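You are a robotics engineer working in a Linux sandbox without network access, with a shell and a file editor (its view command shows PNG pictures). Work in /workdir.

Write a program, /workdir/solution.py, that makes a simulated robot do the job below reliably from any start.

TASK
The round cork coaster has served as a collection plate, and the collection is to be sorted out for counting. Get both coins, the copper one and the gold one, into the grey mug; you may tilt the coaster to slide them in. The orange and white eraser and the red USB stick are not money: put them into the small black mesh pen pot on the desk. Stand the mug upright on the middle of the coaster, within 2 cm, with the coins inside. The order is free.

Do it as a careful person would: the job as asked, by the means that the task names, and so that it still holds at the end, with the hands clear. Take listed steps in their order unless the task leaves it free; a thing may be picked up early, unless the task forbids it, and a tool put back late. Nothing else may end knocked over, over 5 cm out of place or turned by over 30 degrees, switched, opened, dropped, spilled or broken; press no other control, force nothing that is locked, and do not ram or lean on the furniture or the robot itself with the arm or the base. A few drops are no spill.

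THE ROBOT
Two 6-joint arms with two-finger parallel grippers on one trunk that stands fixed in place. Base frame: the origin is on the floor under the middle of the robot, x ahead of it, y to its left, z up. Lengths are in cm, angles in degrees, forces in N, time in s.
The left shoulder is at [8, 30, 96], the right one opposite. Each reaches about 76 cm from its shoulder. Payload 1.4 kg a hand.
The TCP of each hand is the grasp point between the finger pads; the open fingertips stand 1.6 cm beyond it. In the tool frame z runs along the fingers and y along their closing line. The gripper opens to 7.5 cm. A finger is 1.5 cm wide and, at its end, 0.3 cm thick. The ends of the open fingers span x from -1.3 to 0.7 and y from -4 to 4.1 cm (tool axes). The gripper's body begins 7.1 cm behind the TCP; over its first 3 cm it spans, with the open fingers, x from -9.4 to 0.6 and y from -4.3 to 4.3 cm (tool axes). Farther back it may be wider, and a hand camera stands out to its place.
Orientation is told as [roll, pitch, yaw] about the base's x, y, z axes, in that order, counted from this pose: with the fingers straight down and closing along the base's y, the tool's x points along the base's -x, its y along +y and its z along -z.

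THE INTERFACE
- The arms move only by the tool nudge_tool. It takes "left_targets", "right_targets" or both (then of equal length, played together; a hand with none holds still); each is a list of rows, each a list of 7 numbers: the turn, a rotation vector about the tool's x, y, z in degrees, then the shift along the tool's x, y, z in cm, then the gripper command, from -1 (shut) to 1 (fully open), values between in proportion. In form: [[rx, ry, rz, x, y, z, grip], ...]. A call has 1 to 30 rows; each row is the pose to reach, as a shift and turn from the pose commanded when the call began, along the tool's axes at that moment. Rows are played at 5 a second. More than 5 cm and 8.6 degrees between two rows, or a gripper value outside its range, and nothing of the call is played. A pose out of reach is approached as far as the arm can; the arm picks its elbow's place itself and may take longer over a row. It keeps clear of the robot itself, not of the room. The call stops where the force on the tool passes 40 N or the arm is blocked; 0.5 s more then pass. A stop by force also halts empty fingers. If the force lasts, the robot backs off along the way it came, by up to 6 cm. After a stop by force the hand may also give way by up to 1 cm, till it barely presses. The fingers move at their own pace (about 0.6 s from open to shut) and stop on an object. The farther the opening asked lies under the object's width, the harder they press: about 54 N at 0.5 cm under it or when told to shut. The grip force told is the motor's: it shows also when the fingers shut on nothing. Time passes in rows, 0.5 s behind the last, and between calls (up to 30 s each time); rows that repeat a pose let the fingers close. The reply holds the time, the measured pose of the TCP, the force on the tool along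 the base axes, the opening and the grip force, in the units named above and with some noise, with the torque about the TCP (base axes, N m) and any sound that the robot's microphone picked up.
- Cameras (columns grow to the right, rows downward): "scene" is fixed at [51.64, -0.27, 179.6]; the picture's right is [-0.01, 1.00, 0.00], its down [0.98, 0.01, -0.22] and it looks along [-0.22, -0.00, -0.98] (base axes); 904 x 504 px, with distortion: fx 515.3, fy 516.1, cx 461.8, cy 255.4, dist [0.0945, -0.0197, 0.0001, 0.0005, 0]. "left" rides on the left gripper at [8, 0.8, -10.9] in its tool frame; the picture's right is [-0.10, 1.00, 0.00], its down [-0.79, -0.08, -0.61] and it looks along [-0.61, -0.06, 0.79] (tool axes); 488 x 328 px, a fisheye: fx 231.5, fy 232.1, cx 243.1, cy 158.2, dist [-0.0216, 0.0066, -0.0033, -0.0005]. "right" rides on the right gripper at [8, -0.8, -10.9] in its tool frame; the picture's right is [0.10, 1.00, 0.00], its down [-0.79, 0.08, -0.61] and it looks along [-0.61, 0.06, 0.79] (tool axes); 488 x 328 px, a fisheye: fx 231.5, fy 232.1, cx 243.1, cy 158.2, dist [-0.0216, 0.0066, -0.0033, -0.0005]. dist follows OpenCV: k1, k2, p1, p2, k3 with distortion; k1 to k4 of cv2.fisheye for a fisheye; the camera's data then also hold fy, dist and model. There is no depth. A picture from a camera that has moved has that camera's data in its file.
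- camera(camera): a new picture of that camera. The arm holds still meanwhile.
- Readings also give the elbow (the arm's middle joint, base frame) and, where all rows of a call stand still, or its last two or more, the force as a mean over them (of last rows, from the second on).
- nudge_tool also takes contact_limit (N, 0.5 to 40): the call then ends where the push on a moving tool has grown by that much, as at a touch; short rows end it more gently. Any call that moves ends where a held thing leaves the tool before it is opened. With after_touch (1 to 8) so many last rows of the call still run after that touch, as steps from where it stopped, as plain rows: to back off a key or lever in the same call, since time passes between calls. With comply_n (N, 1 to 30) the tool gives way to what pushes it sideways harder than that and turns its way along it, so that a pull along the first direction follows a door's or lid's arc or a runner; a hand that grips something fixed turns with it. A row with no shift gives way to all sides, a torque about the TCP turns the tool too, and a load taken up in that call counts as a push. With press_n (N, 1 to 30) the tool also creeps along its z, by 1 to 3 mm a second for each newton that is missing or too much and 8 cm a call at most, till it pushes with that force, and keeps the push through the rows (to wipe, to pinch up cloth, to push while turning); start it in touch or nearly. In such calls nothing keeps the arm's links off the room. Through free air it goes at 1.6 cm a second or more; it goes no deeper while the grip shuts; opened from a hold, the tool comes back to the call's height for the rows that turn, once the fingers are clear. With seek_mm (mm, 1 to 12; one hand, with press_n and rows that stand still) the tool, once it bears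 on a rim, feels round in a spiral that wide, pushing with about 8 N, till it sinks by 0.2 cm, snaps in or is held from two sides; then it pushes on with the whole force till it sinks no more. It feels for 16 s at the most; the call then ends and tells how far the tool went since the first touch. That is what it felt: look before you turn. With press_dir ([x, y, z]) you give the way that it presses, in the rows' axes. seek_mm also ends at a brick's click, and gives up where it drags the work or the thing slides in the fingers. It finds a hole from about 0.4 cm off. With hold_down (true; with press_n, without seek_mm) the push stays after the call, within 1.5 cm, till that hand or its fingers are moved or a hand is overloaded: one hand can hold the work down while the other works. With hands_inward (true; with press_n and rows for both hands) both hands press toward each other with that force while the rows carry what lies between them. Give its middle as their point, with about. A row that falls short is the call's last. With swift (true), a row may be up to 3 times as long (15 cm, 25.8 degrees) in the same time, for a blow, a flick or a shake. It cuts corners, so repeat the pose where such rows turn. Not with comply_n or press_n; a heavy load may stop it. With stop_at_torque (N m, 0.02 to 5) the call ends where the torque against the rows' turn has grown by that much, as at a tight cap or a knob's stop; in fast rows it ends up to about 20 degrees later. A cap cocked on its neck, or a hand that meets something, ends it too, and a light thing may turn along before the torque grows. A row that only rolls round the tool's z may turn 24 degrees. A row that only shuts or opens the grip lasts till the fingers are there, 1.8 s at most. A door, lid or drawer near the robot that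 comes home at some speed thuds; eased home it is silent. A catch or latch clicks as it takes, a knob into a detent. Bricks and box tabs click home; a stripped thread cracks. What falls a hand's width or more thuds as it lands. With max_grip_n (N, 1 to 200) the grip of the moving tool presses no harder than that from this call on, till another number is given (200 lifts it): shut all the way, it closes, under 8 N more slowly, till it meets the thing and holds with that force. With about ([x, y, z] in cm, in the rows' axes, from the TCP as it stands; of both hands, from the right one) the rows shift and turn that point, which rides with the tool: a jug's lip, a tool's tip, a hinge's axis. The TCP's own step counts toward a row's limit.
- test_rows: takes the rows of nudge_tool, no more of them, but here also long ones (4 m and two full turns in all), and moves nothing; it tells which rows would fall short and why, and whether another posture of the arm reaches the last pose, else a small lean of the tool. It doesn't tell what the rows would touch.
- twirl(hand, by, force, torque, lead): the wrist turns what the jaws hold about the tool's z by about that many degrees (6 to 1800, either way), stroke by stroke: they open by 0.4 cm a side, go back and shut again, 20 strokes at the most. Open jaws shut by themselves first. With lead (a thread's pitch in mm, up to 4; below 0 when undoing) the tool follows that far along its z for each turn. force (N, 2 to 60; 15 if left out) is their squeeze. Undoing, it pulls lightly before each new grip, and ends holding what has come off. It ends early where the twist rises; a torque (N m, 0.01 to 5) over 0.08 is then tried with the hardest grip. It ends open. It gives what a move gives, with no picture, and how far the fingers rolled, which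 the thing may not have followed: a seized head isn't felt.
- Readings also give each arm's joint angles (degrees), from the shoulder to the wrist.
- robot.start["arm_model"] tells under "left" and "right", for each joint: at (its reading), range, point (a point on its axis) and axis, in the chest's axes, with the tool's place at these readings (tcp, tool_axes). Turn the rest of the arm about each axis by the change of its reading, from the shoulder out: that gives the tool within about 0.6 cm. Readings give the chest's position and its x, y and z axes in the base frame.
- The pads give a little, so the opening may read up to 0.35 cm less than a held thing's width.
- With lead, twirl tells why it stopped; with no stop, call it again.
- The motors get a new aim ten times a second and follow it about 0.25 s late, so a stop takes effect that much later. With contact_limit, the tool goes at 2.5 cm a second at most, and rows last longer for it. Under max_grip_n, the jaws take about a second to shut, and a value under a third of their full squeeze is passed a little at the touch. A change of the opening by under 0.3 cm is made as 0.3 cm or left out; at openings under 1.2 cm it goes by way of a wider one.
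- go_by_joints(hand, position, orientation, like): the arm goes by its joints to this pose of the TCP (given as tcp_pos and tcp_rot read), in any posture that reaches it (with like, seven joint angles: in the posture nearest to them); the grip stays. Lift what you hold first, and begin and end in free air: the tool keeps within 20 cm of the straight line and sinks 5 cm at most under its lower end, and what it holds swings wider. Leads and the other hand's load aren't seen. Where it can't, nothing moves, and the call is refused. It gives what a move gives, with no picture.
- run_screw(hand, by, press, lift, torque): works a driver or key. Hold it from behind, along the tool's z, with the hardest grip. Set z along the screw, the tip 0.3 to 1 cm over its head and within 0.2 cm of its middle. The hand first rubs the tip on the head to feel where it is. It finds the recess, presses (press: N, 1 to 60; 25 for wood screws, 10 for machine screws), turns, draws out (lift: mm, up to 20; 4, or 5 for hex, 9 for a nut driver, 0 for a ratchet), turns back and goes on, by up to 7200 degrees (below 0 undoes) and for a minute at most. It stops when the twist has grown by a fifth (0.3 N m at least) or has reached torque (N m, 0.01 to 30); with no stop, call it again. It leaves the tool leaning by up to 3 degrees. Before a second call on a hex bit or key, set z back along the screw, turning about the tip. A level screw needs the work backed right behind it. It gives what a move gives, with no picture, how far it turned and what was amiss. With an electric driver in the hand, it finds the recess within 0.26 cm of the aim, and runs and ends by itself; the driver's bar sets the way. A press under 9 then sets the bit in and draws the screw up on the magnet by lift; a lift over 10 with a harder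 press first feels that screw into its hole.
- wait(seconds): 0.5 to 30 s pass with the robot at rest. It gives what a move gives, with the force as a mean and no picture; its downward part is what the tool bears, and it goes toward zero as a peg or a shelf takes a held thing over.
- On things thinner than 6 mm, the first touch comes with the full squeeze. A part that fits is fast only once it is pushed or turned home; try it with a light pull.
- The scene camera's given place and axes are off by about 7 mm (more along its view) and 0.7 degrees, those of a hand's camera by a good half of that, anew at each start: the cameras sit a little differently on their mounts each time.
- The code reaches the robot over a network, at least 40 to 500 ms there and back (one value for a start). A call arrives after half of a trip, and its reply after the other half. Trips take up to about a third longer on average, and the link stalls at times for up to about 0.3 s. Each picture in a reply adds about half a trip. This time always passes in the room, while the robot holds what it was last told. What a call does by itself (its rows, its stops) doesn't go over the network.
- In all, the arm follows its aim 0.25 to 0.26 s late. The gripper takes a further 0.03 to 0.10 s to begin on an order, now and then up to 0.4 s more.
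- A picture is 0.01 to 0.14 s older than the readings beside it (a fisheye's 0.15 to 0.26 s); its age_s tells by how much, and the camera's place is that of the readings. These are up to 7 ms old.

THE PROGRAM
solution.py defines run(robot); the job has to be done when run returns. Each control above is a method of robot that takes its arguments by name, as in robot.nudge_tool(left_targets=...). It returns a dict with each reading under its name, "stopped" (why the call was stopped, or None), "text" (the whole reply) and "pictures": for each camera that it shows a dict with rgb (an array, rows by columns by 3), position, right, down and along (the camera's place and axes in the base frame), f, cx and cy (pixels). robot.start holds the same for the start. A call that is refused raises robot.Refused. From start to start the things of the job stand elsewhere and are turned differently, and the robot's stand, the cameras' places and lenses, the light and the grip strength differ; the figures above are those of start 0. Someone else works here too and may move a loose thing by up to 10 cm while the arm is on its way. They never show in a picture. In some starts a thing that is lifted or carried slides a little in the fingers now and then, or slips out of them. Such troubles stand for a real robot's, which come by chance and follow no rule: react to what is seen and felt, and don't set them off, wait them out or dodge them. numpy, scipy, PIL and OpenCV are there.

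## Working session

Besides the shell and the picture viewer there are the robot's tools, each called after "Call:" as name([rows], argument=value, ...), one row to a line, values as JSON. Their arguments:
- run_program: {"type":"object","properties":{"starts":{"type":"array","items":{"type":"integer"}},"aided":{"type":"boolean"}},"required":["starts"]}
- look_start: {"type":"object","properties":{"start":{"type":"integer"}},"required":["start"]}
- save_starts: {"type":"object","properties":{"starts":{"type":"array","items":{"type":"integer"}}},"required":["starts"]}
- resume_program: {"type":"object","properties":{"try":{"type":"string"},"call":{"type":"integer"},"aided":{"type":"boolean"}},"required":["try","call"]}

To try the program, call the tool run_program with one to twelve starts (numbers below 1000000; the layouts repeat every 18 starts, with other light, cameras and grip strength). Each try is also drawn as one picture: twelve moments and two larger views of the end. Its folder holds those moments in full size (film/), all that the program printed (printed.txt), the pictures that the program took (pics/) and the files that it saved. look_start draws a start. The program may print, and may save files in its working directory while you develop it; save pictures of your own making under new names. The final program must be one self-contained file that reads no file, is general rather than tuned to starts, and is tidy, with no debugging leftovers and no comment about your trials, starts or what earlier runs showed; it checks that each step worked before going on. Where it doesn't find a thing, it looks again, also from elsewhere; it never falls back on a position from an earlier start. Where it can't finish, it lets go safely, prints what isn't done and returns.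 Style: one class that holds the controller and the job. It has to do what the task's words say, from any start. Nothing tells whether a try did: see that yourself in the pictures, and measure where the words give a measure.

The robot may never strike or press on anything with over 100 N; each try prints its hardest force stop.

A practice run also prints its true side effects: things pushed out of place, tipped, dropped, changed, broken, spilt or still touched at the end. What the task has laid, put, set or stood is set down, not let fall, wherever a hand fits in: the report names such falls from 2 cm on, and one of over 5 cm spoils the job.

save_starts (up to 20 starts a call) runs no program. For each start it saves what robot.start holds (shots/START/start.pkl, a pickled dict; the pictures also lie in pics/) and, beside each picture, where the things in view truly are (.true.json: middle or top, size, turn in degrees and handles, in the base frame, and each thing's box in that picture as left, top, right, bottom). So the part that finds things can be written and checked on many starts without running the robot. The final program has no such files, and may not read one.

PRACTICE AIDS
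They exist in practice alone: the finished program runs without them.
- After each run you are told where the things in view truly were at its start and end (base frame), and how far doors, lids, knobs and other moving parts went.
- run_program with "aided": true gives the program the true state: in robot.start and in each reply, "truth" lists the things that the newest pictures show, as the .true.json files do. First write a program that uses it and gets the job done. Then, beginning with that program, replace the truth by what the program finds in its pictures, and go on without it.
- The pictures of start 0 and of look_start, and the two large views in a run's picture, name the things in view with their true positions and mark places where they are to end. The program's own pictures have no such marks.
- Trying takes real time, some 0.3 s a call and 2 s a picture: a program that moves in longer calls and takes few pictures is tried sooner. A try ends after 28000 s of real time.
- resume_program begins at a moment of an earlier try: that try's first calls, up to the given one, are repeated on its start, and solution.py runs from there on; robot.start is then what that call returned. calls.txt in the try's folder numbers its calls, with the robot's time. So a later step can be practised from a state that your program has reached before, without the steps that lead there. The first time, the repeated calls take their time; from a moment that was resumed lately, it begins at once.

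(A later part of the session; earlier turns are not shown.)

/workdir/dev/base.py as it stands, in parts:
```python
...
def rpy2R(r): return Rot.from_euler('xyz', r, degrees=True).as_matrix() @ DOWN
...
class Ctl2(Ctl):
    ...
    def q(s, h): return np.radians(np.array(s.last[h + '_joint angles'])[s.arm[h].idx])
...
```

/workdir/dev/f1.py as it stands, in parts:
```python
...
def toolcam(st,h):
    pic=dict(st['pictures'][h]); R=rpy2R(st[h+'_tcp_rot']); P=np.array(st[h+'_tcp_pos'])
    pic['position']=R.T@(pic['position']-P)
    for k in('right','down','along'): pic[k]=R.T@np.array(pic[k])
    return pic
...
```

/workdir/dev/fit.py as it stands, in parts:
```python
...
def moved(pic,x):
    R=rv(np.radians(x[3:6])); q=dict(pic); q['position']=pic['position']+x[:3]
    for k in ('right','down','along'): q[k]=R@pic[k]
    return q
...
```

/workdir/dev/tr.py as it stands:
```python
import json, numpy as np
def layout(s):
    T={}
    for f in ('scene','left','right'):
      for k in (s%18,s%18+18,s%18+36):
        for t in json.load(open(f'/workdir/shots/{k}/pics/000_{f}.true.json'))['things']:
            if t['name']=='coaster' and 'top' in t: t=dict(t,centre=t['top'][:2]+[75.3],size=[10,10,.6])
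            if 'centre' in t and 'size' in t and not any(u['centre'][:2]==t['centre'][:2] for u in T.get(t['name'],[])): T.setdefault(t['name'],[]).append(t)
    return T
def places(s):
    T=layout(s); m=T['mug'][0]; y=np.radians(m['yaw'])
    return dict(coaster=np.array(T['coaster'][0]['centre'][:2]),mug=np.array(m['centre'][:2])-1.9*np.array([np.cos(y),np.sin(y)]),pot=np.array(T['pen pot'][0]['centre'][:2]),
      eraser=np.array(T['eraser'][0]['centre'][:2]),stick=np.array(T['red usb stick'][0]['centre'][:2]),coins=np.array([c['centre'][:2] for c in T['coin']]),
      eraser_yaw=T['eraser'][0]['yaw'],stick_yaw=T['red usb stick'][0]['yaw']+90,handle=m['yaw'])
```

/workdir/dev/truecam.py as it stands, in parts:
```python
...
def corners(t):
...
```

View /workdir/dev/v.png

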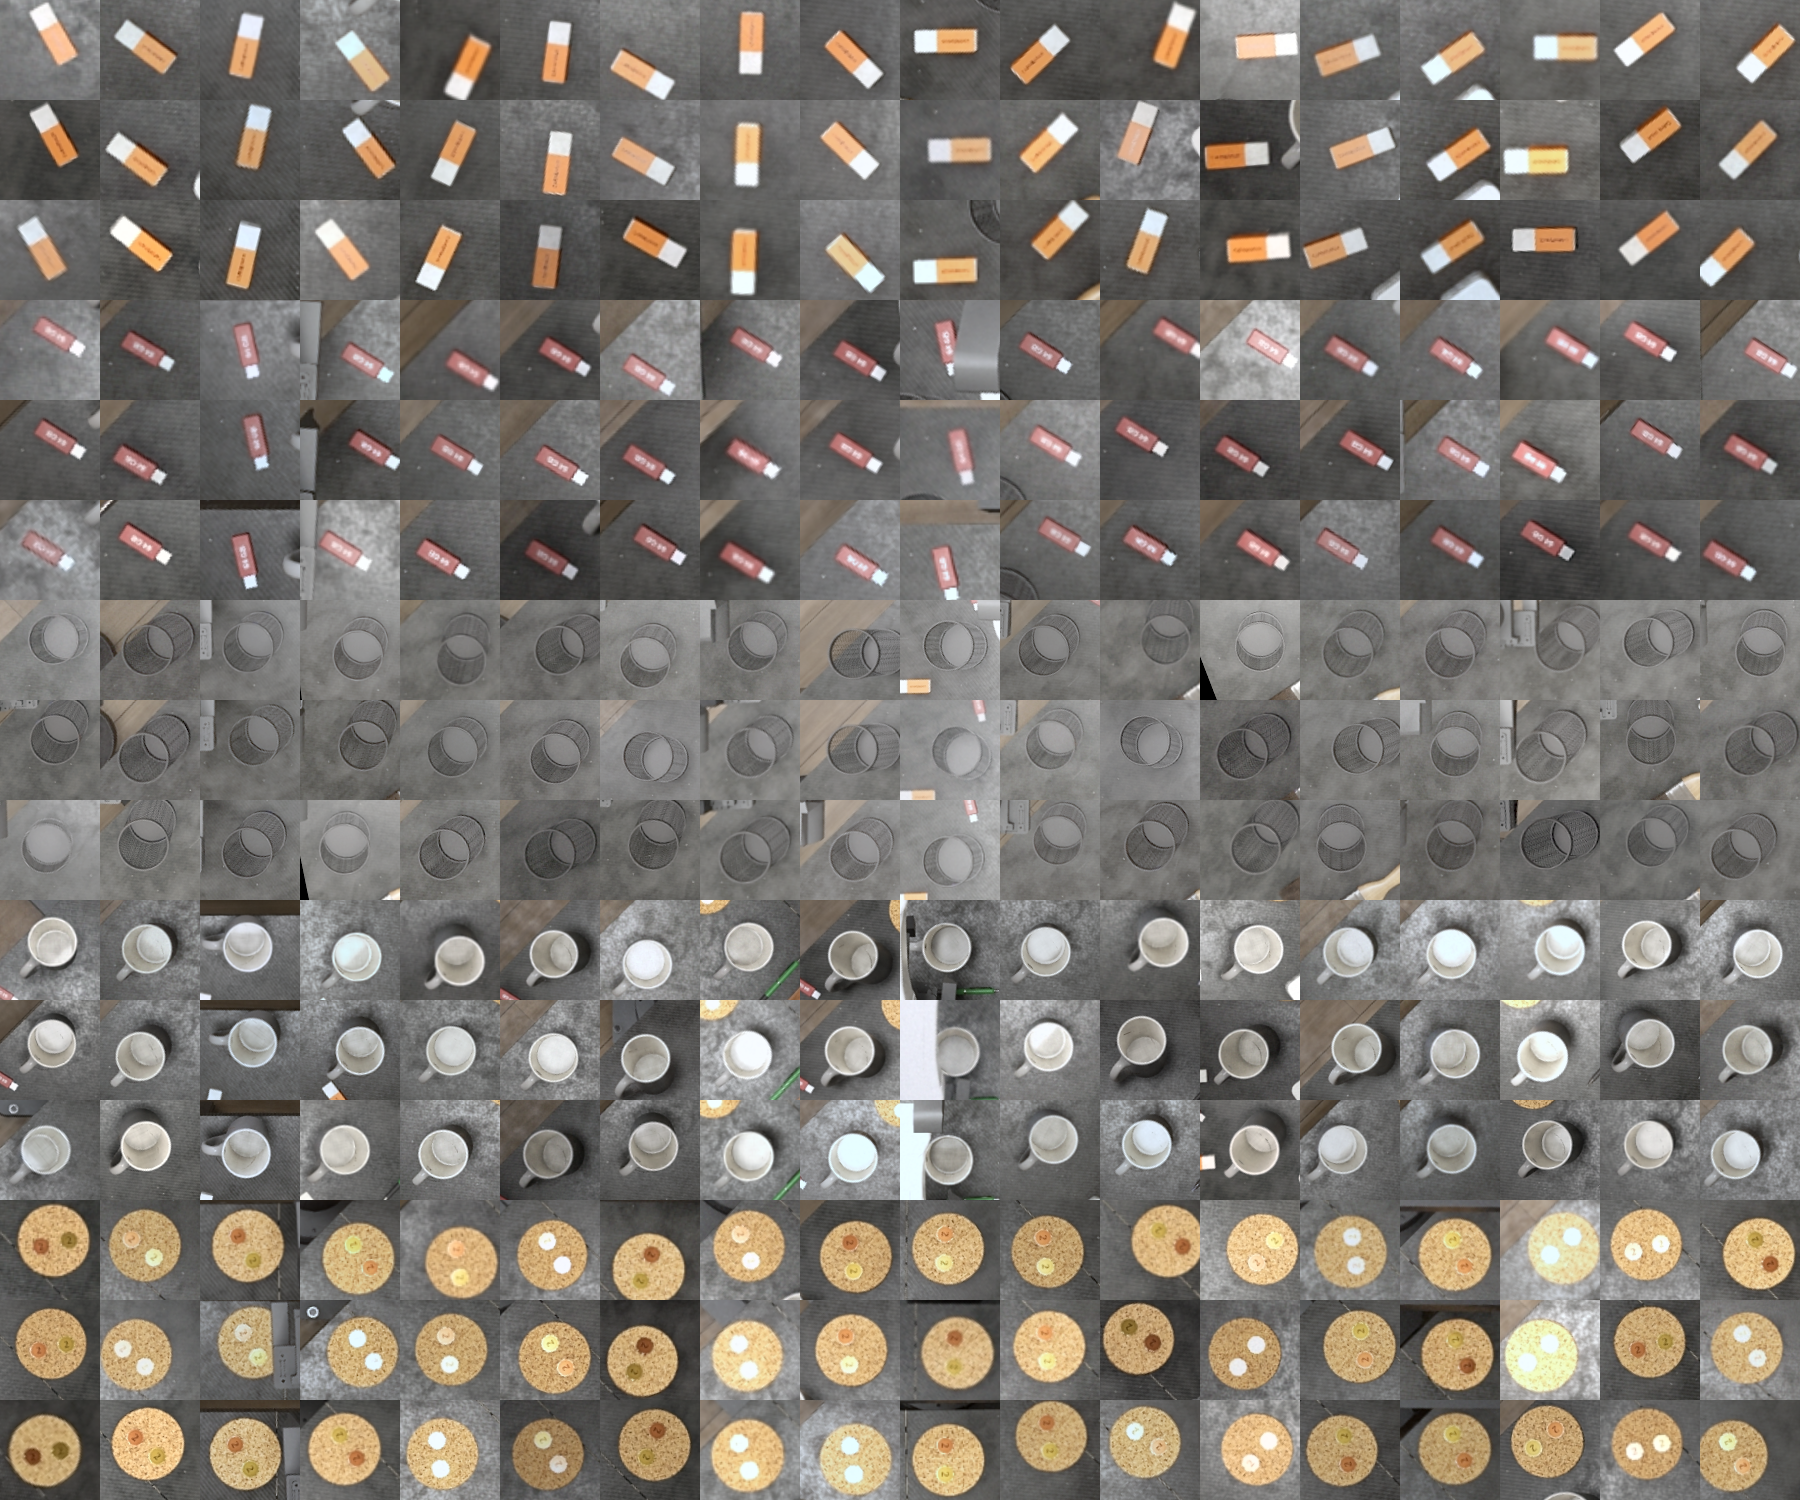

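```bash
mkdir -p /workdir/src && cd /workdir && cat > src/a_head.py <<'E'
"""Sorts out the collection plate: coins into the mug, the mug onto the coaster,
the eraser and the USB stick into the pen pot.

The scene camera finds the things roughly. Before every touch the hand's own camera
finds them again, because the arms stand a little off their readings and things get moved.
Lengths are in cm; angles are in degrees unless they are joint angles.
"""
import cv2
import numpy as np
from scipy.optimize import least_squares
from scipy.spatial.transform import Rotation

HANDS = ("left", "right")
UP = np.array([0.0, 0.0, 1.0])

# The desk and the things on it.
DESK = 75.0
COASTER_RADIUS, COASTER_THICK = 5.0, 0.6
COIN_RADIUS, COIN_THICK = 1.2, 0.2
MUG_RADIUS, MUG_WALL, MUG_HEIGHT, HANDLE_REACH = 3.9, 0.4, 9.5, 7.7
POT_RADIUS, POT_HEIGHT = 4.0, 9.8
BARS = {  # whole length, length of the coloured part, width, height, hue of the coloured part
    "eraser": dict(length=6.2, coloured=4.0, width=2.2, height=1.2, hue=(14, 62)),
    "USB stick": dict(length=5.4, coloured=4.2, width=1.8, height=0.8, hue=(-25, 13)),
}

# The robot. Shapes of the hand are in tool axes, with y counted from the face of a finger.
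FULL_OPEN, TIP = 7.5, 1.6
FINGER_FRONT = np.array([[0.55, 0.29, 1.6], [0.55, 0.45, 0.8], [0.55, 0.6, 0], [0.55, 0.77, -1],
                         [0.55, 1.18, -2], [0.55, 1.59, -3], [0.55, 2.02, -4], [0.55, 2.38, -5]])
FINGER_BACK = np.array([[-0.6, 0.03, 1.6], [-1.16, 0.05, 1], [-2.09, 0.08, 0], [-3.01, 0.13, -1],
                        [-3.93, 0.2, -2], [-4.85, 0.24, -3]])
PLATE_FRONT, PLATE_BOTTOM, PLATE_TOP = 16.3, 85.0, 89.8
TRAVEL_HEIGHT = 90.0


# ------------------------------------------------------------------ geometry

def unit(degrees):
    """Level unit vectors with the given headings."""
    angle = np.radians(degrees)
    return np.stack([np.cos(angle), np.sin(angle), np.zeros_like(angle)], -1)


def heading(vector):
    return np.degrees(np.arctan2(vector[..., 1], vector[..., 0]))


def wrapped(degrees, period=360):
    return (degrees + period / 2) % period - period / 2


def at_height(xy, z):
    return np.array([xy[0], xy[1], z], float)


def apart(a, b):
    """Level distance between two places."""
    return float(np.hypot(a[0] - b[0], a[1] - b[1]))


def turn(vector):
    return Rotation.from_rotvec(vector, degrees=True).as_matrix()


def turn_vector(matrix):
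    return Rotation.from_matrix(matrix).as_rotvec(degrees=True)


def tool_axes(yaw, lean=0.0, roll=0.0):
    """The tool's axes as columns. With a positive lean the fingers point ahead along the yaw."""
    return Rotation.from_euler("xyz", [roll, -lean, yaw], degrees=True).as_matrix() @ np.diag([-1.0, 1, -1])


def along_line(corners, count):
    """Points spread over each piece of a polyline."""
    share = (np.arange(count) + 0.5) / count
    return (corners[:-1, None] + np.diff(corners, axis=0)[:, None] * share[:, None]).reshape(-1, 3)


def on_fingers(points, opening):
    """Points of one finger's shape, placed on both fingers."""
    return np.vstack([(points + [0, opening / 2, 0]) * [1, side, 1] for side in (-1, 1)])

E
cat > src/b_vision.py <<'E'

# ------------------------------------------------------------------ pictures

def project(view, points):
    """Pixels at which the view shows the points."""
    x, y, z = np.moveaxis((points - view["position"]) @ view["axes"], -1, 0)
    k = view["dist"]
    if view["model"] == "fisheye":
        radius = np.hypot(x, y) + 1e-9
        angle = np.arctan2(radius, z)
        scale = angle * np.polyval([k[3], k[2], k[1], k[0], 1], angle ** 2) / radius
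        u, v = x * scale, y * scale
    else:
        x, y = x / np.maximum(z, 1), y / np.maximum(z, 1)
        square = np.minimum(x * x + y * y, 2.0)
        scale = np.polyval([k[4], k[1], k[0], 1], square)
        u = x * scale + 2 * k[2] * x * y + k[3] * (square + 2 * x * x)
        v = y * scale + 2 * k[3] * x * y + k[2] * (square + 2 * y * y)
    return np.stack([view["cx"] + view["f"] * u, view["cy"] + view["fy"] * v], -1)


def sample(image, pixels):
    pixels = np.asarray(pixels, np.float32)
    return cv2.remap(image, pixels[..., 0], pixels[..., 1], cv2.INTER_LINEAR)


def blurred(image, sigma):
    return cv2.GaussianBlur(image, (0, 0), sigma)


def balanced(rgb):
    """The picture without its colour cast: the desk and the robot, its least warm parts, become grey."""
    rgb = rgb.astype(np.float32)
    patches = cv2.blur(rgb, (5, 5))[::4, ::4].reshape(-1, 3)
    patches = patches[(patches.min(1) > 12) & (patches.max(1) < 200)]
    if len(patches) < 100:
        return rgb
    warmth = patches[:, 0] / patches[:, 2]
    low, high = np.percentile(warmth, [10, 40])
    grey = patches[(warmth >= low) & (warmth <= high)].mean(0)
    return rgb * (grey.mean() / grey)


def corrected(view, error):
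    """The view tilted about its pivot by error[0] and error[1], and raised by error[2]."""
    tilt = turn([error[0], error[1], 0])
    position = view["pivot"] + tilt @ (view["position"] - view["pivot"]) + error[2] * UP
    return dict(view, position=position, axes=tilt @ view["axes"])


def plan_view(view, centre, reach, height, step):
    """A level square as seen from straight above: its picture, where it is visible, its points."""
    ticks = np.arange(-reach, reach + step / 2, step)
    points = np.stack(np.meshgrid(centre[0] + ticks, centre[1] + ticks, [height], indexing="ij"), -1)[:, :, 0]
    pixels = project(view, points)
    sight = view["position"] - points
    steep = sight[..., 2] > 0.22 * np.linalg.norm(sight, axis=-1)
    return sample(view["rgb"], pixels), (sample(view["clear"], pixels) > 0.99) & steep, points


def corkiness(rgb):
    return np.log(np.maximum(rgb[..., 0] - 0.7 * rgb[..., 2], 0) + 15)


def whiteness(rgb):
    return np.log(rgb.min(-1) + 15)


def brightness(rgb):
    return np.log(rgb.mean(-1) + 15)


def log_colours(rgb):
    return np.log(rgb + 15)


def saturation(rgb):
    return 1 - (rgb.min(-1) + 8) / (rgb.max(-1) + 8)


def slopes(image, sigma):
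    """Gradients along the first and the second axis, each with a channel axis."""
    return [np.atleast_3d(g) for g in np.gradient(blurred(image, sigma), axis=(0, 1))]


def edge_directions(image, sigma, faint):
    """The direction of edges and lines of either polarity, as doubled angles."""
    a, b = slopes(image, sigma)
    energy = (a * a + b * b + faint ** 2).sum(-1)
    return (a * a - b * b).sum(-1) / energy, (2 * a * b).sum(-1) / energy


def ring_score(image, seen, radius, width, faint, falling):
    """For each pixel, how well a circle round it follows edges (if falling: edges that are darker outside)."""
    size = int(radius + 3 * width)
    a, b = np.mgrid[-size:size + 1, -size:size + 1]
    ring = np.exp(-0.5 * ((np.hypot(a, b) - radius) / width) ** 2)
    ring /= ring.sum()
    angle = np.arctan2(b, a)
    if falling:
        a, b = (g[..., 0] for g in slopes(image, 1.0))
        fields = [-g / np.sqrt(a * a + b * b + faint ** 2) for g in (a, b)]
    else:
        fields, angle = edge_directions(image, 0.8, faint), 2 * angle
    seen = cv2.erode(seen.astype(np.float32), np.ones((3, 3)))

    def summed(field, kernel):
        return cv2.filter2D(field * seen, -1, kernel.astype(np.float32), borderType=cv2.BORDER_CONSTANT)

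    total = summed(fields[0], ring * np.cos(angle)) + summed(fields[1], ring * np.sin(angle))
    return total / np.maximum(summed(np.ones_like(seen), ring), 0.55)


def disc_mean(values, seen, radius):
    disc = cv2.getStructuringElement(cv2.MORPH_ELLIPSE, (2 * int(radius) + 1,) * 2).astype(np.float32)
    seen = seen.astype(np.float32)
    return cv2.filter2D(values * seen, -1, disc) / (cv2.filter2D(seen, -1, disc) + 1)


def find_edges(image, clear, pixels, normals, reach, falling):
    """The strongest edge near each pixel along its normal, and whether it can be trusted."""
    offsets = np.arange(-reach - 1, reach + 1.01, 0.25)
    lines = pixels[:, None] + offsets[:, None] * normals[:, None]
    sideways = normals[:, None, ::-1] * [1, -1]
    values = sum(np.atleast_3d(sample(image, lines + k * sideways)) for k in (-1, 0, 1)) / 3
    fall = values[:, :-8] - values[:, 8:]
    strength = fall[..., 0] if falling else np.sqrt((fall ** 2).mean(-1))
    best = strength.argmax(1)
    good = (sample(clear, lines).min(1) > 0.99) & (strength.max(1) > 0.05)
    good &= (best > 0) & (best < strength.shape[1] - 1)
    return pixels + offsets[4:-4][best, None] * normals, good


def image_normals(view, points, tangents):
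    """Pixels of points on an outline and its normals there; they point outward on a circle seen from above."""
    pixels = project(view, points)
    along = project(view, points + 0.05 * tangents) - pixels
    return pixels, along[:, ::-1] * [-1, 1] / np.linalg.norm(along, axis=1)[:, None]


def fit_circles(view, image, centre, circles, falling, doubt, reaches):
    """Fits level circles (radius, height) round one centre to the picture's edges.

    Along with the centre it finds the error of the view, whose expected size is doubt.
    Gives the centre, the error and the share of the outline that lies on edges.
    """
    angles = np.arange(0, 360, 4)
    shape = np.vstack([radius * unit(angles) + height * UP for radius, height in circles])
    tangents = np.tile(unit(angles + 90), (len(circles), 1))
    image = blurred(image, 0.7)
    state, misfit = np.r_[centre[:2], 0, 0, 0], np.zeros(0)
    for reach in reaches:
        pixels, normals = image_normals(corrected(view, state[2:]), shape + at_height(state, 0), tangents)
        edges, good = find_edges(image, view["clear"], pixels, normals, reach, falling)
        if good.sum() < 12:
            return at_height(centre, circles[0][1]), np.zeros(3), 0.0

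        def residuals(s):
            off = project(corrected(view, s[2:]), shape[good] + at_height(s, 0)) - edges[good]
            return (off * normals[good]).sum(1)

        soft = max(0.5, reach / 5)
        for _ in range(3):
            weights = 0.5 / np.hypot(1, residuals(state) / soft)
            state = least_squares(lambda s: np.r_[weights * residuals(s), s[2:] / doubt], state, max_nfev=4).x
        misfit = residuals(state)
    return at_height(state, circles[0][1]), state[2:], float((np.abs(misfit) < 1.0).sum() / len(shape))


def round_thing_scores(view, name, centre, reach, floor):
    """How much each place looks like the coaster, the mug or the pen pot, and those places."""
    step = 0.2

    def ring(feature, radius, height, width, faint, falling):
        rgb, seen, points = plan_view(view, centre, reach + 5, height, step)
        score = ring_score(feature(rgb), seen, radius / step, width / step, faint, falling)
        return score, rgb, seen, points

    if name == "coaster":
        score, rgb, seen, points = ring(corkiness, COASTER_RADIUS, DESK + COASTER_THICK, 0.2, 0.06, True)
        cork = disc_mean(saturation(rgb), seen, COASTER_RADIUS / step)
        return score * np.clip(cork / 0.12, 0, 1), points
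    if name == "mug":
        score, rgb, seen, points = ring(whiteness, MUG_RADIUS, floor + MUG_HEIGHT, 0.15, 0.05, True)
        colour = disc_mean(saturation(rgb), seen, MUG_RADIUS / step)
        return score * np.clip((0.4 - colour) / 0.15, 0, 1), points
    rim, rgb, seen, points = ring(brightness, POT_RADIUS - 0.15, DESK + POT_HEIGHT, 0.18, 0.015, False)
    foot = ring(brightness, POT_RADIUS - 0.2, DESK + 0.3, 0.22, 0.015, False)[0]
    pale = disc_mean(brightness(rgb), seen, POT_RADIUS / step) - cv2.blur(brightness(rgb), (90, 90))
    return (rim + foot + 2 * np.minimum(rim, foot)) / 4 * np.clip((0.25 - pale) / 0.2, 0, 1), points


def find_round_thing(view, name, centre, reach, floor=DESK):
    """The place of the coaster, the mug or the pen pot and the view's error, or None."""
    tilt, lift = view["doubt"]
    across = unit(heading(at_height(centre, 0) - view["position"]) + 90)[:2]
    tilts = (0, -tilt, tilt) if tilt > 1 else (0,)
    lifts = (0, -1.2 * lift, 1.2 * lift) if lift > 0.3 else (0,)
    best = 0, None, None
    for error in (np.r_[a * across, b] for a in tilts for b in lifts):
        score, points = round_thing_scores(corrected(view, error), name, centre, reach, floor)
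        peak = np.unravel_index(score.argmax(), score.shape)
        if score[peak] > best[0]:
            best = score[peak], points[peak], error
    score, place, guess = best
    DEBUG.append((name, score))
    if score < (0.1 if name == "pen pot" else 0.4):
        return None
    feature, circles = {
        "coaster": (corkiness, [(COASTER_RADIUS, DESK + COASTER_THICK)]),
        "mug": (whiteness, [(MUG_RADIUS, floor + MUG_HEIGHT - 0.15)]),
        "pen pot": (None, None)}[name]
    if feature is None:
        return place, guess
    reaches = (6, 4, 2, 2) if view["model"] == "fisheye" else (2, 2)
    place, error, share = fit_circles(corrected(view, guess), feature(view["rgb"]), place, circles, True,
                                      np.array([tilt, tilt, lift]), reaches)
    DEBUG.append((name + ' share', share))
    return (place, guess + error) if share > 0.3 else None


def find_bar(view, name, centre, reach):
    """The middle of the eraser or the USB stick and the heading of its pale end, or None."""
    bar, step = BARS[name], 0.1
    rgb, seen, points = plan_view(view, centre, reach + 4, DESK + bar["height"] / 2, step)
    rgb = blurred(rgb, 1.0)
    hue = wrapped(cv2.cvtColor(rgb / 255, cv2.COLOR_RGB2HSV)[..., 0])
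    colour = (rgb.max(-1) - rgb.min(-1)) * ((hue > bar["hue"][0]) & (hue < bar["hue"][1]) & seen)
    seeds = (colour > 25) & (saturation(rgb) > 0.2)
    seeds = cv2.morphologyEx(seeds.astype(np.uint8), cv2.MORPH_CLOSE, np.ones((5, 5)))
    best = 1.0, None
    for strong in (0, 70):
        count, labels, stats, _ = cv2.connectedComponentsWithStats(seeds * (blurred(colour, 2) > strong))
        for label in np.flatnonzero((stats[:, 4] * step ** 2 > 3) & (stats[:, 4] * step ** 2 < 30)):
            blob = labels == label
            blob &= colour > 0.4 * np.percentile(colour[blob], 75)
            doubt, pose = match_bar(view, bar, points[blob], step)
            DEBUG.append((name, doubt, pose[0][:2].round(1), np.median(hue[blob]).round(), np.median(saturation(rgb[blob])).round(2)))
            if doubt < best[0]:
                best = doubt, pose
    return best[1]


def match_bar(view, bar, points, step):
    """Fits a bar's coloured part to a blob. Gives a doubt (under 1 for a match), the bar's middle and heading."""
    sight = points.mean(0) - view["position"]
    smear = sight * [1, 1, 0] / -sight[2] * bar["height"]
    ways, yaws = unit(np.arange(0, 360, 7.5)), np.arange(0.0, 180, 1.0)
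    extent = (points @ ways.T).max(0) + step / 2
    middle = 2 * extent @ ways / len(ways) + points[0, 2] * UP
    model = (bar["coloured"] * np.abs(unit(yaws) @ ways.T) + bar["width"] * np.abs(unit(yaws + 90) @ ways.T)
             + np.abs(ways @ smear)) / 2
    misfit = extent - ways @ middle - model
    best = misfit.std(1).argmin()
    pale = bar["length"] - bar["coloured"]

    def whiteness_at(yaw, distance):
        spots = [middle + (distance + a) * unit(yaw) + b * unit(yaw + 90) for a in (-0.2, 0.2) for b in (-0.3, 0.3)]
        return whiteness(sample(view["rgb"], project(view, np.array([spots])))).mean()

    ends = [whiteness_at(yaws[best] + flip, (bar["coloured"] + pale) / 2) for flip in (0, 180)]
    yaw = yaws[best] + 180 * np.argmax(ends)
    doubt = np.hypot(misfit[best].std() / 0.25, misfit[best].mean() / 0.45) + max(0, 0.35 - abs(ends[0] - ends[1]))
    return doubt, (middle + pale / 2 * unit(yaw), yaw)

DEBUG = []
E
cat > dev/vt.py <<'E'
import sys,pickle,json,glob,time; sys.path.insert(0,'/workdir/dev')
import tr, base
exec(open('/workdir/src/a_head.py').read()+open('/workdir/src/b_vision.py').read())
from PIL import Image
def mkview(pic,P=None,R=None,w=7.5,doubt=(3,1)):
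    v=dict(pic,rgb=balanced(pic['rgb']),position=np.array(pic['position']),axes=np.array([pic['right'],pic['down'],pic['along']]).T)
    clear=np.ones(pic['rgb'].shape[:2],np.float32); v['clear']=clear
    if P is None: v['pivot']=v['position']; v['doubt']=(.01,.01); return v
    v['pivot']=P; v['doubt']=doubt
    clear[:]=0; cv2.circle(clear,(int(pic['cx']),int(pic['cy'])),int(pic['f']*1.02),1,-1)
    pts=on_fingers(np.vstack([FINGER_FRONT,FINGER_BACK,[[.55,2.6,-6],[-9,0,-6]]]),w)
    for f in np.split(pts,2):
        cv2.fillConvexPoly(clear,cv2.convexHull(project(v,f@R.T+P).astype(np.int32)),0)
    cv2.fillConvexPoly(clear,cv2.convexHull(project(v,np.array([[x,y,z] for x in(.6,-9.4) for y in np.linspace(-6,6,7) for z in(-7,-12)])@R.T+P).astype(np.int32)),0)
    v['clear']=cv2.erode(clear,np.ones((15,15)))
    return v
if __name__=='__main__':
  for s in range(54):
    st=pickle.load(open(f'shots/{s}/start.pkl','rb')); v=mkview(st['pictures']['scene']); P=tr.places(s); out=[]; t0=time.time()
    for n,k in(('coaster','coaster'),('mug','mug'),('pen pot','pot')):
        DEBUG.clear(); r=find_round_thing(v,n,(45,-15),50)
        out.append(f"{k} {(r[0][:2]-P[k]).round(1) if r else None} {' '.join('%.2f'%d[1] for d in DEBUG)}")
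    for n,k in(('eraser','eraser'),('USB stick','stick')):
        DEBUG.clear(); r=find_bar(v,n,(45,-15),50)
        oth=min([d[1] for d in DEBUG if apart(d[2],P[k])>5],default=9); me=min([d[1] for d in DEBUG if apart(d[2],P[k])<=5],default=9)
        out.append(f"{k} {(r[0][:2]-P[k]).round(1) if r else None} {wrapped(r[1]-P[k+'_yaw']) if r else 0:.0f} {me:.2f}/{oth:.2f}")
    print(s,' | '.join(out))
  print(time.time()-t0)
E
python3 dev/vt.py
```

```text
0 coaster [-1.4  0.4] 0.97 1.00 | mug [-1.4  0.3] 0.92 1.00 | pot [-1.7  0.5] 0.68 | eraser [-1.7  0.3] -1 0.34/1.21 | stick [-1.4  0.8] -176 0.58/9.00
1 coaster [-0.7 -0.8] 0.95 1.00 | mug [-0.2 -0.7] 0.87 0.84 | pot [ 0.  -0.5] 0.64 | eraser [-0.3 -0.6] 2 0.29/1.09 | stick [ 0.2 -0.3] -175 0.24/1.35
2 coaster [-0.6 -0.3] 0.96 0.98 | mug [-0.5 -0.5] 0.91 0.99 | pot [-0.5 -0.5] 0.66 | eraser [-0.3 -0.4] 1 0.66/1.57 | stick [-0.  -0.3] -175 0.38/1.36
3 coaster [1.1 1.1] 0.95 1.00 | mug [1. 1.] 0.91 1.00 | pot [0.9 1.3] 0.68 | eraser [1.1 1.2] 2 0.51/1.44 | stick [1.3 1.6] -175 0.35/9.00
4 coaster [1.7 1.5] 0.96 1.00 | mug [1.7 1.5] 0.91 0.90 | pot [1.5 1.7] 0.60 | eraser [2.1 1.6] -2 0.71/1.61 | stick [2.1 2.2] -175 0.34/1.40
5 coaster [0.6 0.2] 0.95 1.00 | mug [0.6 0.5] 0.91 1.00 | pot [0.  1.5] 0.62 | eraser [0.2 0.5] 3 0.54/1.65 | stick [0.7 1.4] -176 0.41/1.48
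6 coaster [ 2.6 -0.2] 0.96 1.00 | mug [ 2.2 -0.5] 0.87 1.00 | pot [ 2. -1.] 0.65 | eraser [ 2.6 -0.7] -1 0.28/1.48 | stick [ 2.5 -0.2] -177 0.39/9.00
7 coaster [-0.6 -0.2] 0.96 0.99 | mug [-0.5 -0.2] 0.90 1.00 | pot [-0.7  0.3] 0.66 | eraser [-0.6  0.1] 1 0.53/1.40 | stick [-0.3  0.5] -176 0.37/1.54
8 coaster [0.9 0.8] 0.96 1.00 | mug [0.8 0.4] 0.87 0.87 | pot [0.5 0.5] 0.62 | eraser [0.9 0.2] -2 0.43/1.33 | stick [1.1 0.9] -177 0.34/1.39
9 coaster [-0.2 -0.3] 0.96 1.00 | mug [-0.5 -0.7] 0.84 1.00 | pot [-0.7 -0.2] 0.66 | eraser [-0.9 -0.7] -1 0.72/0.96 | stick [-0.4 -0.5] 175 0.75/9.00
10 coaster [ 0.2 -0.4] 0.95 0.98 | mug [ 0.3 -0.7] 0.87 0.86 | pot [ 0.  -1.2] 0.64 | eraser [ 0.5 -1. ] -3 0.46/1.47 | stick [ 0.4 -0.5] -176 0.29/9.00
11 coaster [-1.3  2.4] 0.96 1.00 | mug [-1.3  2.2] 0.89 0.84 | pot [-1.7  2.5] 0.61 | eraser [-1.3  2.5] -4 0.62/1.41 | stick [-1.1  2.9] -175 0.28/1.49
12 coaster [-0.1  1.7] 0.95 1.00 | mug [-0.2  1.3] 0.90 1.00 | pot [-0.6  1.6] 0.64 | eraser [-0.5  1.7] 0 0.33/1.32 | stick None 0 9.00/9.00
13 coaster [0.2 0.1] 0.94 0.91 | mug [ 0.4 -0.5] 0.85 0.68 | pot [ 0.4 -0.5] 0.63 | eraser [ 0.6 -0.3] -2 0.37/1.31 | stick [0.7 0. ] -176 0.27/9.00
14 coaster [0.6 0.6] 0.95 1.00 | mug [0.6 0.1] 0.83 0.84 | pot [0.4 0. ] 0.58 | eraser [0.8 0.2] -1 0.35/1.27 | stick [0.8 0.5] -176 0.31/1.36
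15 coaster [-0.3  1.9] 0.87 1.00 | mug [0.  1.4] 0.87 0.73 | pot [-0.6  1.7] 0.61 | eraser [-0.3  1.4] -3 0.39/1.49 | stick [-0.2  2.1] -177 0.26/9.00
16 coaster [-0.8 -0.6] 0.95 1.00 | mug [-0.9 -0.6] 0.88 0.98 | pot [-1.3 -0.4] 0.61 | eraser [-1.  -0.7] 2 0.64/1.52 | stick [-0.8 -0.1] -177 0.34/1.38
17 coaster [0.5 1.2] 0.96 1.00 | mug [0.5 1.2] 0.91 1.00 | pot [0.3 1.6] 0.68 | eraser [0.4 1.5] -1 0.41/1.16 | stick [0.9 2. ] -175 0.38/9.00
18 coaster [-0.9  0.1] 0.96 1.00 | mug [-1.1  0.2] 0.91 1.00 | pot [-1.9  0.7] 0.63 | eraser [-1.4  0.3] 3 0.62/1.53 | stick [-1.   0.9] -176 0.41/1.47
19 coaster [ 0.6 -2. ] 0.94 1.00 | mug [ 1.  -1.7] 0.87 1.00 | pot [ 1.4 -1.1] 0.57 | eraser [ 1.  -1.5] 3 0.41/1.20 | stick [ 1.6 -1.1] -175 0.32/9.00
20 coaster [-1.1  0.4] 0.73 0.73 | mug [-1.2  0.3] 0.90 0.99 | pot [-1.7  0.5] 0.62 | eraser [-1.2  0.3] 1 0.69/1.67 | stick [-0.9  0.6] -175 0.34/1.45
21 coaster [0.2 1.7] 0.94 1.00 | mug [0.1 1.6] 0.93 1.00 | pot [-0.7  2.1] 0.60 | eraser [-0.1  1.8] 2 0.55/1.66 | stick [0.1 2.4] -176 0.31/1.54
22 coaster [-0.1  0.1] 0.95 1.00 | mug [0.1 0.1] 0.89 0.99 | pot [0.3 0.3] 0.65 | eraser [0.4 0.2] -1 0.54/1.46 | stick [0.5 0.6] -175 0.28/1.35
23 coaster [1.  0.6] 0.96 1.00 | mug [1.2 0.5] 0.86 1.00 | pot [1.2 0.7] 0.65 | eraser [1.4 0.8] -2 0.47/1.48 | stick [1.6 1.1] -175 0.27/1.41
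24 coaster [ 1.5 -1.1] 0.97 1.00 | mug [ 1.2 -0.8] 0.93 1.00 | pot [ 1.  -0.4] 0.64 | eraser [ 1.1 -0.8] -1 0.52/1.93 | stick [ 1.4 -0.2] -175 0.42/1.26
25 coaster [ 0.8 -0.4] 0.93 1.00 | mug [ 0.8 -0.5] 0.80 0.96 | pot [0.3 0.1] 0.61 | eraser [ 0.6 -0.3] 1 0.67/1.49 | stick [0.9 0.2] -176 0.37/9.00
26 coaster [-0.   0.1] 0.95 1.00 | mug [ 0.  -0.2] 0.91 0.77 | pot [-0.1  0.3] 0.63 | eraser [ 0.1 -0.1] -2 0.35/1.22 | stick [0.3 0.4] -177 0.35/1.43
27 coaster [0.4 1. ] 0.96 1.00 | mug [-32.3  66.5] 0.76 0.38 | pot [0.1 0.8] 0.67 | eraser [0.  0.8] 1 0.67/0.89 | stick [0.5 1.1] -177 0.57/1.10
28 coaster [-0.5 -0.1] 0.96 1.00 | mug [-0.6 -0.3] 0.91 1.00 | pot [-0.8  0. ] 0.66 | eraser [-0.6 -0.1] -2 0.46/1.36 | stick [-0.4  0.4] -176 0.45/1.42
29 coaster [-1.6 -1.7] 0.97 1.00 | mug [-1.7 -1.4] 0.93 1.00 | pot [-1.5 -0.9] 0.67 | eraser [-1.9 -1.2] 1 0.32/3.95 | stick [-1.4 -0.9] -175 0.42/1.44
30 coaster [ 0.5 -0.8] 0.94 1.00 | mug [ 0.5 -1.2] 0.82 0.49 | pot [ 0.6 -1.4] 0.58 | eraser [ 0.6 -1.5] -2 0.63/1.22 | stick [ 0.7 -0.9] -177 0.27/1.35
31 coaster [-0.6  1.3] 0.95 0.88 | mug [-0.3  1. ] 0.83 0.62 | pot [-0.2  1.3] 0.63 | eraser [-0.2  1.1] 1 0.55/1.61 | stick [0.  1.6] -176 0.24/1.35
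32 coaster [0.6 1. ] 0.97 1.00 | mug [0.6 0.8] 0.91 1.00 | pot [0.2 0.8] 0.66 | eraser [0.5 0.9] 0 0.37/0.77 | stick [0.7 1.3] -175 0.35/9.00
33 coaster [ 0.8 -1.2] 0.82 0.59 | mug [ 1.1 -1.5] 0.83 0.52 | pot [ 1.2 -1.5] 0.61 | eraser [ 1.1 -1.5] 0 0.49/0.70 | stick [ 1.3 -1.2] -176 0.26/9.00
34 coaster [-1.2 -0.1] 0.96 1.00 | mug [-1.1 -0. ] 0.92 1.00 | pot [-1.7  0.2] 0.62 | eraser [-1.4 -0. ] 1 0.34/1.58 | stick [-1.   0.6] -175 0.31/9.00
35 coaster [-0.4 -0.5] 0.94 1.00 | mug [-0.1 -0.6] 0.86 0.73 | pot [ 0.1 -0.2] 0.62 | eraser [ 0.1 -0.4] 2 0.67/0.90 | stick [ 0.5 -0. ] -176 0.29/9.00
36 coaster [ 0.  -0.8] 0.96 1.00 | mug [-0.1 -0.7] 0.92 1.00 | pot [-0.3 -0.7] 0.70 | eraser [-0.1 -0.8] -1 0.53/1.14 | stick None 0 9.00/9.00
37 coaster [-0.9 -0.3] 0.95 1.00 | mug [-0.6 -0.8] 0.85 0.61 | pot [-1.  -1.1] 0.64 | eraser [-0.5 -0.9] 3 0.54/1.43 | stick [-0.5 -0.5] -176 0.24/1.45
38 coaster [ 0.5 -0.7] 0.95 1.00 | mug [ 0.5 -0.7] 0.90 1.00 | pot [ 0.3 -0.5] 0.61 | eraser [ 0.8 -0.7] 2 0.84/1.19 | stick [ 1.1 -0.5] -175 0.31/9.00
39 coaster [-0.2 -0.8] 0.96 1.00 | mug [-0.1 -0.8] 0.90 0.77 | pot [-0.3 -0.7] 0.40 | eraser [-0.  -0.7] -2 0.46/1.34 | stick [ 0.1 -0.6] -175 0.43/9.00
40 coaster [ 0.5 -1.1] 0.94 1.00 | mug [ 0.7 -1.2] 0.87 0.99 | pot [ 0.7 -1.1] 0.60 | eraser [ 0.9 -1.3] 0 0.68/1.17 | stick [ 1.  -0.8] -176 0.30/9.00
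41 coaster [ 0.5 -0.4] 0.95 1.00 | mug [ 0.6 -0.5] 0.87 0.82 | pot [ 0.8 -0.1] 0.61 | eraser [ 0.7 -0.4] 2 0.43/1.31 | stick [1. 0.] -177 0.46/1.30
42 coaster [-0.8  0.6] 0.96 1.00 | mug [-0.6  0.5] 0.85 0.98 | pot [-1.   0.4] 0.60 | eraser [-0.6  0.5] 2 0.45/1.56 | stick [-0.4  0.9] -176 0.32/1.48
43 coaster [ 0.7 -0.3] 0.93 0.92 | mug [ 1.  -0.5] 0.77 0.66 | pot [ 1.1 -0.9] 0.61 | eraser [ 1.3 -0.7] 1 0.54/1.59 | stick [ 1.3 -0.4] -176 0.27/9.00
44 coaster [1.2 0.7] 0.92 1.00 | mug [1.2 0.4] 0.90 1.00 | pot [0.9 0.7] 0.68 | eraser [1.4 0.5] 0 0.47/1.04 | stick [1.5 1.1] -176 0.39/9.00
45 coaster [ 1.3 -0.3] 0.95 1.00 | mug None 0.82 0.20 | pot [ 1.9 -0.4] 0.66 | eraser [ 2.1 -0.7] -1 0.54/0.73 | stick [ 2.3 -0.5] -175 0.32/9.00
46 coaster [-2.   0.1] 0.96 1.00 | mug [-1.7  0.5] 0.94 1.00 | pot [-1.6  1.2] 0.67 | eraser [-1.9  1. ] -1 0.53/1.38 | stick [-1.3  1.3] -175 0.36/9.00
47 coaster [-1.2 -0.8] 0.95 1.00 | mug [-0.9 -0.6] 0.90 1.00 | pot [-0.7 -0.1] 0.63 | eraser [-0.8 -0.4] 2 0.76/1.47 | stick [-0.3 -0.1] -176 0.30/9.00
48 coaster [-0.1  0.9] 0.94 1.00 | mug [-0.1  0.7] 0.87 0.64 | pot [-0.2  1. ] 0.62 | eraser [-0.1  0.7] -1 0.50/1.47 | stick [0.1 1.2] -176 0.34/9.00
49 coaster [ 0.  -1.2] 0.96 1.00 | mug [-0.1 -1.2] 0.89 1.00 | pot [-0.6 -1.5] 0.65 | eraser [-0.2 -1.4] -1 0.30/1.53 | stick [-0.1 -0.8] -176 0.39/9.00
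50 coaster [-0.2  0.6] 0.96 0.99 | mug [-0.2  0.2] 0.89 0.98 | pot [-0.8  0. ] 0.63 | eraser [-0.2  0.2] -1 0.40/0.98 | stick [-0.2  0.7] -176 0.31/1.44
51 coaster [-1.2 -0.4] 0.95 1.00 | mug [-0.9 -0.6] 0.82 0.70 | pot [-1.2 -0.7] 0.61 | eraser [-1.1 -0.8] -3 0.51/1.76 | stick [-0.9 -0.4] -177 0.34/1.34
52 coaster [-0.9 -0.5] 0.95 1.00 | mug [-0.9 -0.3] 0.86 1.00 | pot [-1.3  0.2] 0.65 | eraser [-1.1 -0.3] -2 0.55/1.46 | stick [-0.7  0.3] -176 0.31/9.00
53 coaster [ 0.8 -2.6] 0.96 1.00 | mug [ 0.7 -2.4] 0.89 1.00 | pot [ 0.7 -2.4] 0.62 | eraser [ 0.8 -2.6] -2 0.67/1.42 | stick [ 1.1 -2.1] -176 0.25/9.00
0.8554143905639648
```

```bash
cd /workdir && python3 - <<'E'
import sys; sys.path.insert(0,'dev')
from base import *
import glob
S=set()
for d in sorted(glob.glob('runs/00[5-8]*')):
  st,log=pickle.load(open(d+'/log.pkl','rb'))
  for tag,h,p,R,r in log:
    if p is not None and r['stopped']: S.add(r['stopped'][:150])
print(S)
st=pickle.load(open('shots/9/start.pkl','rb')); print({k:v for k,v in st.items() if k.startswith('left')})
E
cat > dev/vt2.py <<'E'
from vt import *
for d in sys.argv[1:]:
    st,log=pickle.load(open(d+'/log.pkl','rb')); P=tr.places(int(d.split('start')[1])); print(d)
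    for i,(tag,h,p,R,r) in enumerate(log):
        if p is None and h!='scene':
            rd=r['reading']; T=np.array(rd[h+'_tcp_pos']); R=base.rpy2R(rd[h+'_tcp_rot'])
            v=mkview(r['pictures'][h],T,R,rd[h+'_opening']); out=[]
            for n,k in(('coaster','coaster'),('mug','mug'),('pen pot','pot')):
                if apart(P[k],T)>15: continue
                DEBUG.clear(); q=find_round_thing(v,n,P[k],11)
                out.append(f"{k} {(q[0][:2]-P[k]).round(1) if q else None} {q[1].round(1) if q else ''} {' '.join('%.2f'%d[1] for d in DEBUG)}")
            for n,k in(('eraser','eraser'),('USB stick','stick')):
                if apart(P[k],T)>12: continue
                DEBUG.clear(); q=find_bar(v,n,P[k],12)
                oth=min([d[1] for d in DEBUG if apart(d[2],P[k])>5],default=9); me=min([d[1] for d in DEBUG if apart(d[2],P[k])<=5],default=9)
                out.append(f"{k} {(q[0][:2]-P[k]).round(1) if q else None} {me:.2f}/{oth:.2f}")
            print(i,h[0],tag,' | '.join(out))
E
time python3 dev/vt2.py runs/008_start8 runs/008_start10 runs/008_start11
```

```text
{'stopped in row 1 (left hand): the held thing left the tool; the commanded pose is now the measured one', "stopped in row 3 (left hand): the force on the tool changed by as much as was asked; the commanded pose now lies on the row's line, as far along as th", "stopped in row 6 (right hand): the force on the tool changed by as much as was asked; the commanded pose now lies on the row's line, as far along as t", "stopped in row 4 (left hand): the force on the tool changed by as much as was asked; the commanded pose now lies on the row's line, as far along as th", "stopped in row 2 (left hand): the force on the tool changed by as much as was asked; the commanded pose now lies on the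 row's line, as far along as th", 'stopped in row 3 (left hand): the held thing left the tool; the commanded pose is now the measured one', "stopped in row 6 (left hand): the force on the tool changed by as much as was asked; the commanded pose now lies on the row's line, as far along as th", "stopped in row 7 (left hand): the force on the tool changed by as much as was asked; the commanded pose now lies on the row's line, as far along as th", "stopped in row 5 (left hand): the force on the tool changed by as much as was asked; the commanded pose now lies on the row's line, as far along as th", "stopped in row 2 (right hand): the force on the tool changed by as much as was asked; the commanded pose now lies on the row's line, as far along as t"}
{'left_tcp_pos': [30.57, 29.93, 88.54], 'left_tcp_rot': [0.1, -0.1, -0.5], 'left_wrist_force': [-0.4, -1.1, 0.1], 'left_ft_torque': [0.02, 0.03, 0.02], 'left_opening': 7.5, 'left_gripper_force': 0.1, 'left_joint angles': [0.3, 7.8, 0.0, 118.3, 53.8, 90.1, -0.2], 'left_elbow': [11.6, 30.0, 122.19]}
runs/008_start8
2 l cal coaster [-0.2  0.1] [2.3 2.  1.2] 0.84 0.49
4 l cal coaster [-0.1 -0.4] [-0.1  0.9 -0.1] 0.96 1.00
6 l cal coaster [-0.2 -0. ] [ 0.5  0.7 -0.2] 0.96 1.00
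8 l cal coaster [-0.1 -0.3] [ 0.3  1.4 -0. ] 0.96 1.00
10 l cal coaster [ 0.  -0.4] [ 0.8  1.  -0.1] 0.95 0.78
12 l cal coaster None  0.36 | mug [-0.2 -0.6] [ 2.   1.6 -0.5] 0.90 0.98
14 l cal coaster None  0.33 | mug [-0.3 -0.8] [ 1.4  1.4 -0.6] 0.89 0.77
16 l cal coaster [-0.1 -0.3] [ 0.3  1.2 -0.1] 0.96 1.00
20 r cal mug [-0.4 -0.1] [-2.  1.  0.] 0.90 0.79 | stick [1.2 1.4] 0.32/9.00
22 r cal mug [-0.1  0. ] [-0.9  2.1 -0.2] 0.82 0.86 | stick [2.  1.2] 0.35/9.00
24 r cal mug [-0.1  0.1] [-2.6  1.1  0.1] 0.82 0.70 | stick [1.5 1.9] 0.30/9.00
26 r cal mug [-0.3 -0.3] [-1.8  0.2 -0.2] 0.93 0.91 | stick [1.2 1. ] 0.57/9.00
28 r cal mug [ 0.6 -0.5] [ 1.4 -0.3 -0.1] 0.88 0.50 | eraser None 1.03/9.00 | stick None 9.00/9.00
30 r cal mug [ 0.5 -0.6] [-1.1  2.2 -0.2] 0.87 0.93 | eraser None 1.07/5.76 | stick None 9.00/9.00
32 r cal coaster [0.  0.1] [-1.9  1.2 -0.1] 0.97 0.90 | mug [0.5 1. ] [-0.9  2.  -0.1] 0.88 0.77
34 r cal mug [-0.1 -0.3] [-1.9  0.8  0.1] 0.89 0.81 | stick [1.4 1.2] 0.34/9.00
runs/008_start10
2 l cal coaster [-0.2  0.6] [ 0.6 -1.4 -0.2] 0.95 1.00
4 l cal coaster [-0.8 -0.1] [-2.   1.  -0.4] 0.96 0.73 | mug [0.1 0.9] [ 0.8 -0.7 -0.1] 0.91 0.51
6 l cal coaster [0.  0.7] [ 1.3 -2.2 -0.2] 0.95 1.00 | mug [0.2 0.1] [1.9 0.  0.9] 0.74 0.37
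8 l cal mug [0.2 0.8] [ 2.4 -0.2  0. ] 0.91 0.56
10 l cal mug [0.3 0.7] [ 2.1 -1.2  0.1] 0.90 0.79
12 l cal mug [-0.2  0.4] [-1.1 -0.1 -0.9] 0.90 0.51 | eraser [7.  3.5] 1.34/0.64
14 l cal mug [0.6 0.5] [ 0.2 -4.   0.5] 0.65 0.37 | eraser [-0.7  0.7] 0.93/9.00
16 l cal mug [0.2 1.2] [ 0.2 -0.7 -1.1] 0.91 0.52
20 r cal mug [-0.4 -1.4] [ 3.  -1.6 -0.9] 0.93 1.00 | pot [-0.6 -1.4] [ 0.   0.  -1.2] 0.59 | stick [ 0.1 -1.4] 0.24/9.00
22 r cal mug [-0.4 -1.4] [ 2.5 -1.5 -0.1] 0.92 0.98 | pot [-0.2 -1.8] [0. 0. 0.] 0.65 | stick None 2.03/9.00
24 r cal mug [ 1.5 -6.6] [2.1 0.2 0.9] 0.73 0.46 | pot [15.4  5.8] [-0.3 -3.   0. ] 0.26 | stick [ 0.5 -1.1] 0.22/9.00
26 r cal mug [-0.7 -0.9] [ 0.3 -0.5  0. ] 0.92 0.57 | pot [-1.2 -0.4] [ 0.   0.  -1.2] 0.36 | stick [-0.2 -1.2] 0.28/9.00
28 r cal pot [15.8 -2.8] [ 0.   0.  -1.2] 0.33 | eraser [-1.2 -1.7] 0.55/9.00 | stick None 9.00/9.00
30 r cal pot [11. 16.] [-1.1 -2.8  1.2] 0.20 | eraser [-0.6 -2.1] 0.49/9.00 | stick None 9.00/9.00
32 r cal mug [ 0.2 -1.4] [ 2.2 -0.2 -1. ] 0.81 0.66
34 r cal mug [-0.4 -1.4] [ 2.9 -1.6 -0.9] 0.92 1.00 | pot [-0.4 -1.4] [ 0.   0.  -1.2] 0.60 | stick [ 0.1 -1.3] 0.24/9.00
runs/008_start11
2 l cal coaster [ 0.9 -3.4] [0.1 0.1 1.3] 0.96 0.57 | mug [-1.4 -1.8] [ 3.1  2.4 -1.2] 0.87 0.54
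4 l cal mug [-0.1 -1.6] [ 3.6  3.3 -0.5] 0.94 0.77
6 l cal mug [-0.9 -2.2] [ 3.8  1.7 -0.4] 0.69 0.79
8 l cal mug [ 0.5 -1.5] [5.2 2.1 0.1] 0.91 0.99 | eraser [ 2.5 -4.5] 9.00/0.70
10 l cal mug [ 0.3 -1.3] [ 5.5  3.9 -1. ] 0.90 0.94 | eraser [ 4.5 -5.9] 9.00/0.72
12 l cal pot [ 7.6 -9.4] [2.3 1.9 0. ] 0.32 | eraser [ 6.5 -7. ] 9.00/0.50
14 l cal pot [4.6 2.6] [ 0.   0.  -1.2] 0.32 | eraser None 9.00/1.00
16 l cal mug [-0.5 -0.9] [5.1 1.3 1.3] 0.90 0.97 | eraser [-0.1 -2.7] 0.89/1.01
20 r cal pot [1.  1.2] [-0.   0.   1.2] 0.62 | stick [0.5 0. ] 0.22/9.00
22 r cal pot [0.6 0.6] [-0.9  2.9  1.2] 0.66 | stick None 2.03/9.00
24 r cal pot [0.2 1.4] [-0.  0.  0.] 0.61 | stick [0.7 0.5] 0.22/9.00
26 r cal pot [0.8 0.2] [0.  0.  1.2] 0.62 | stick [ 0.2 -0.3] 0.23/9.00
28 r cal pot [ 0.6 -0.2] [-0.  0.  0.] 0.52
30 r cal pot [1.  0.2] [ 2.1 -2.1  0. ] 0.42
32 r cal mug [-0.3 -0.5] [-1.4 -0.1 -0. ] 0.88 0.60
34 r cal pot [-0.2  0.4] [-0.  0.  0.] 0.59 | stick [ 0.5 -0.2] 0.21/9.00
real	0m8.794s
user	0m8.909s
sys	0m0.147s
```

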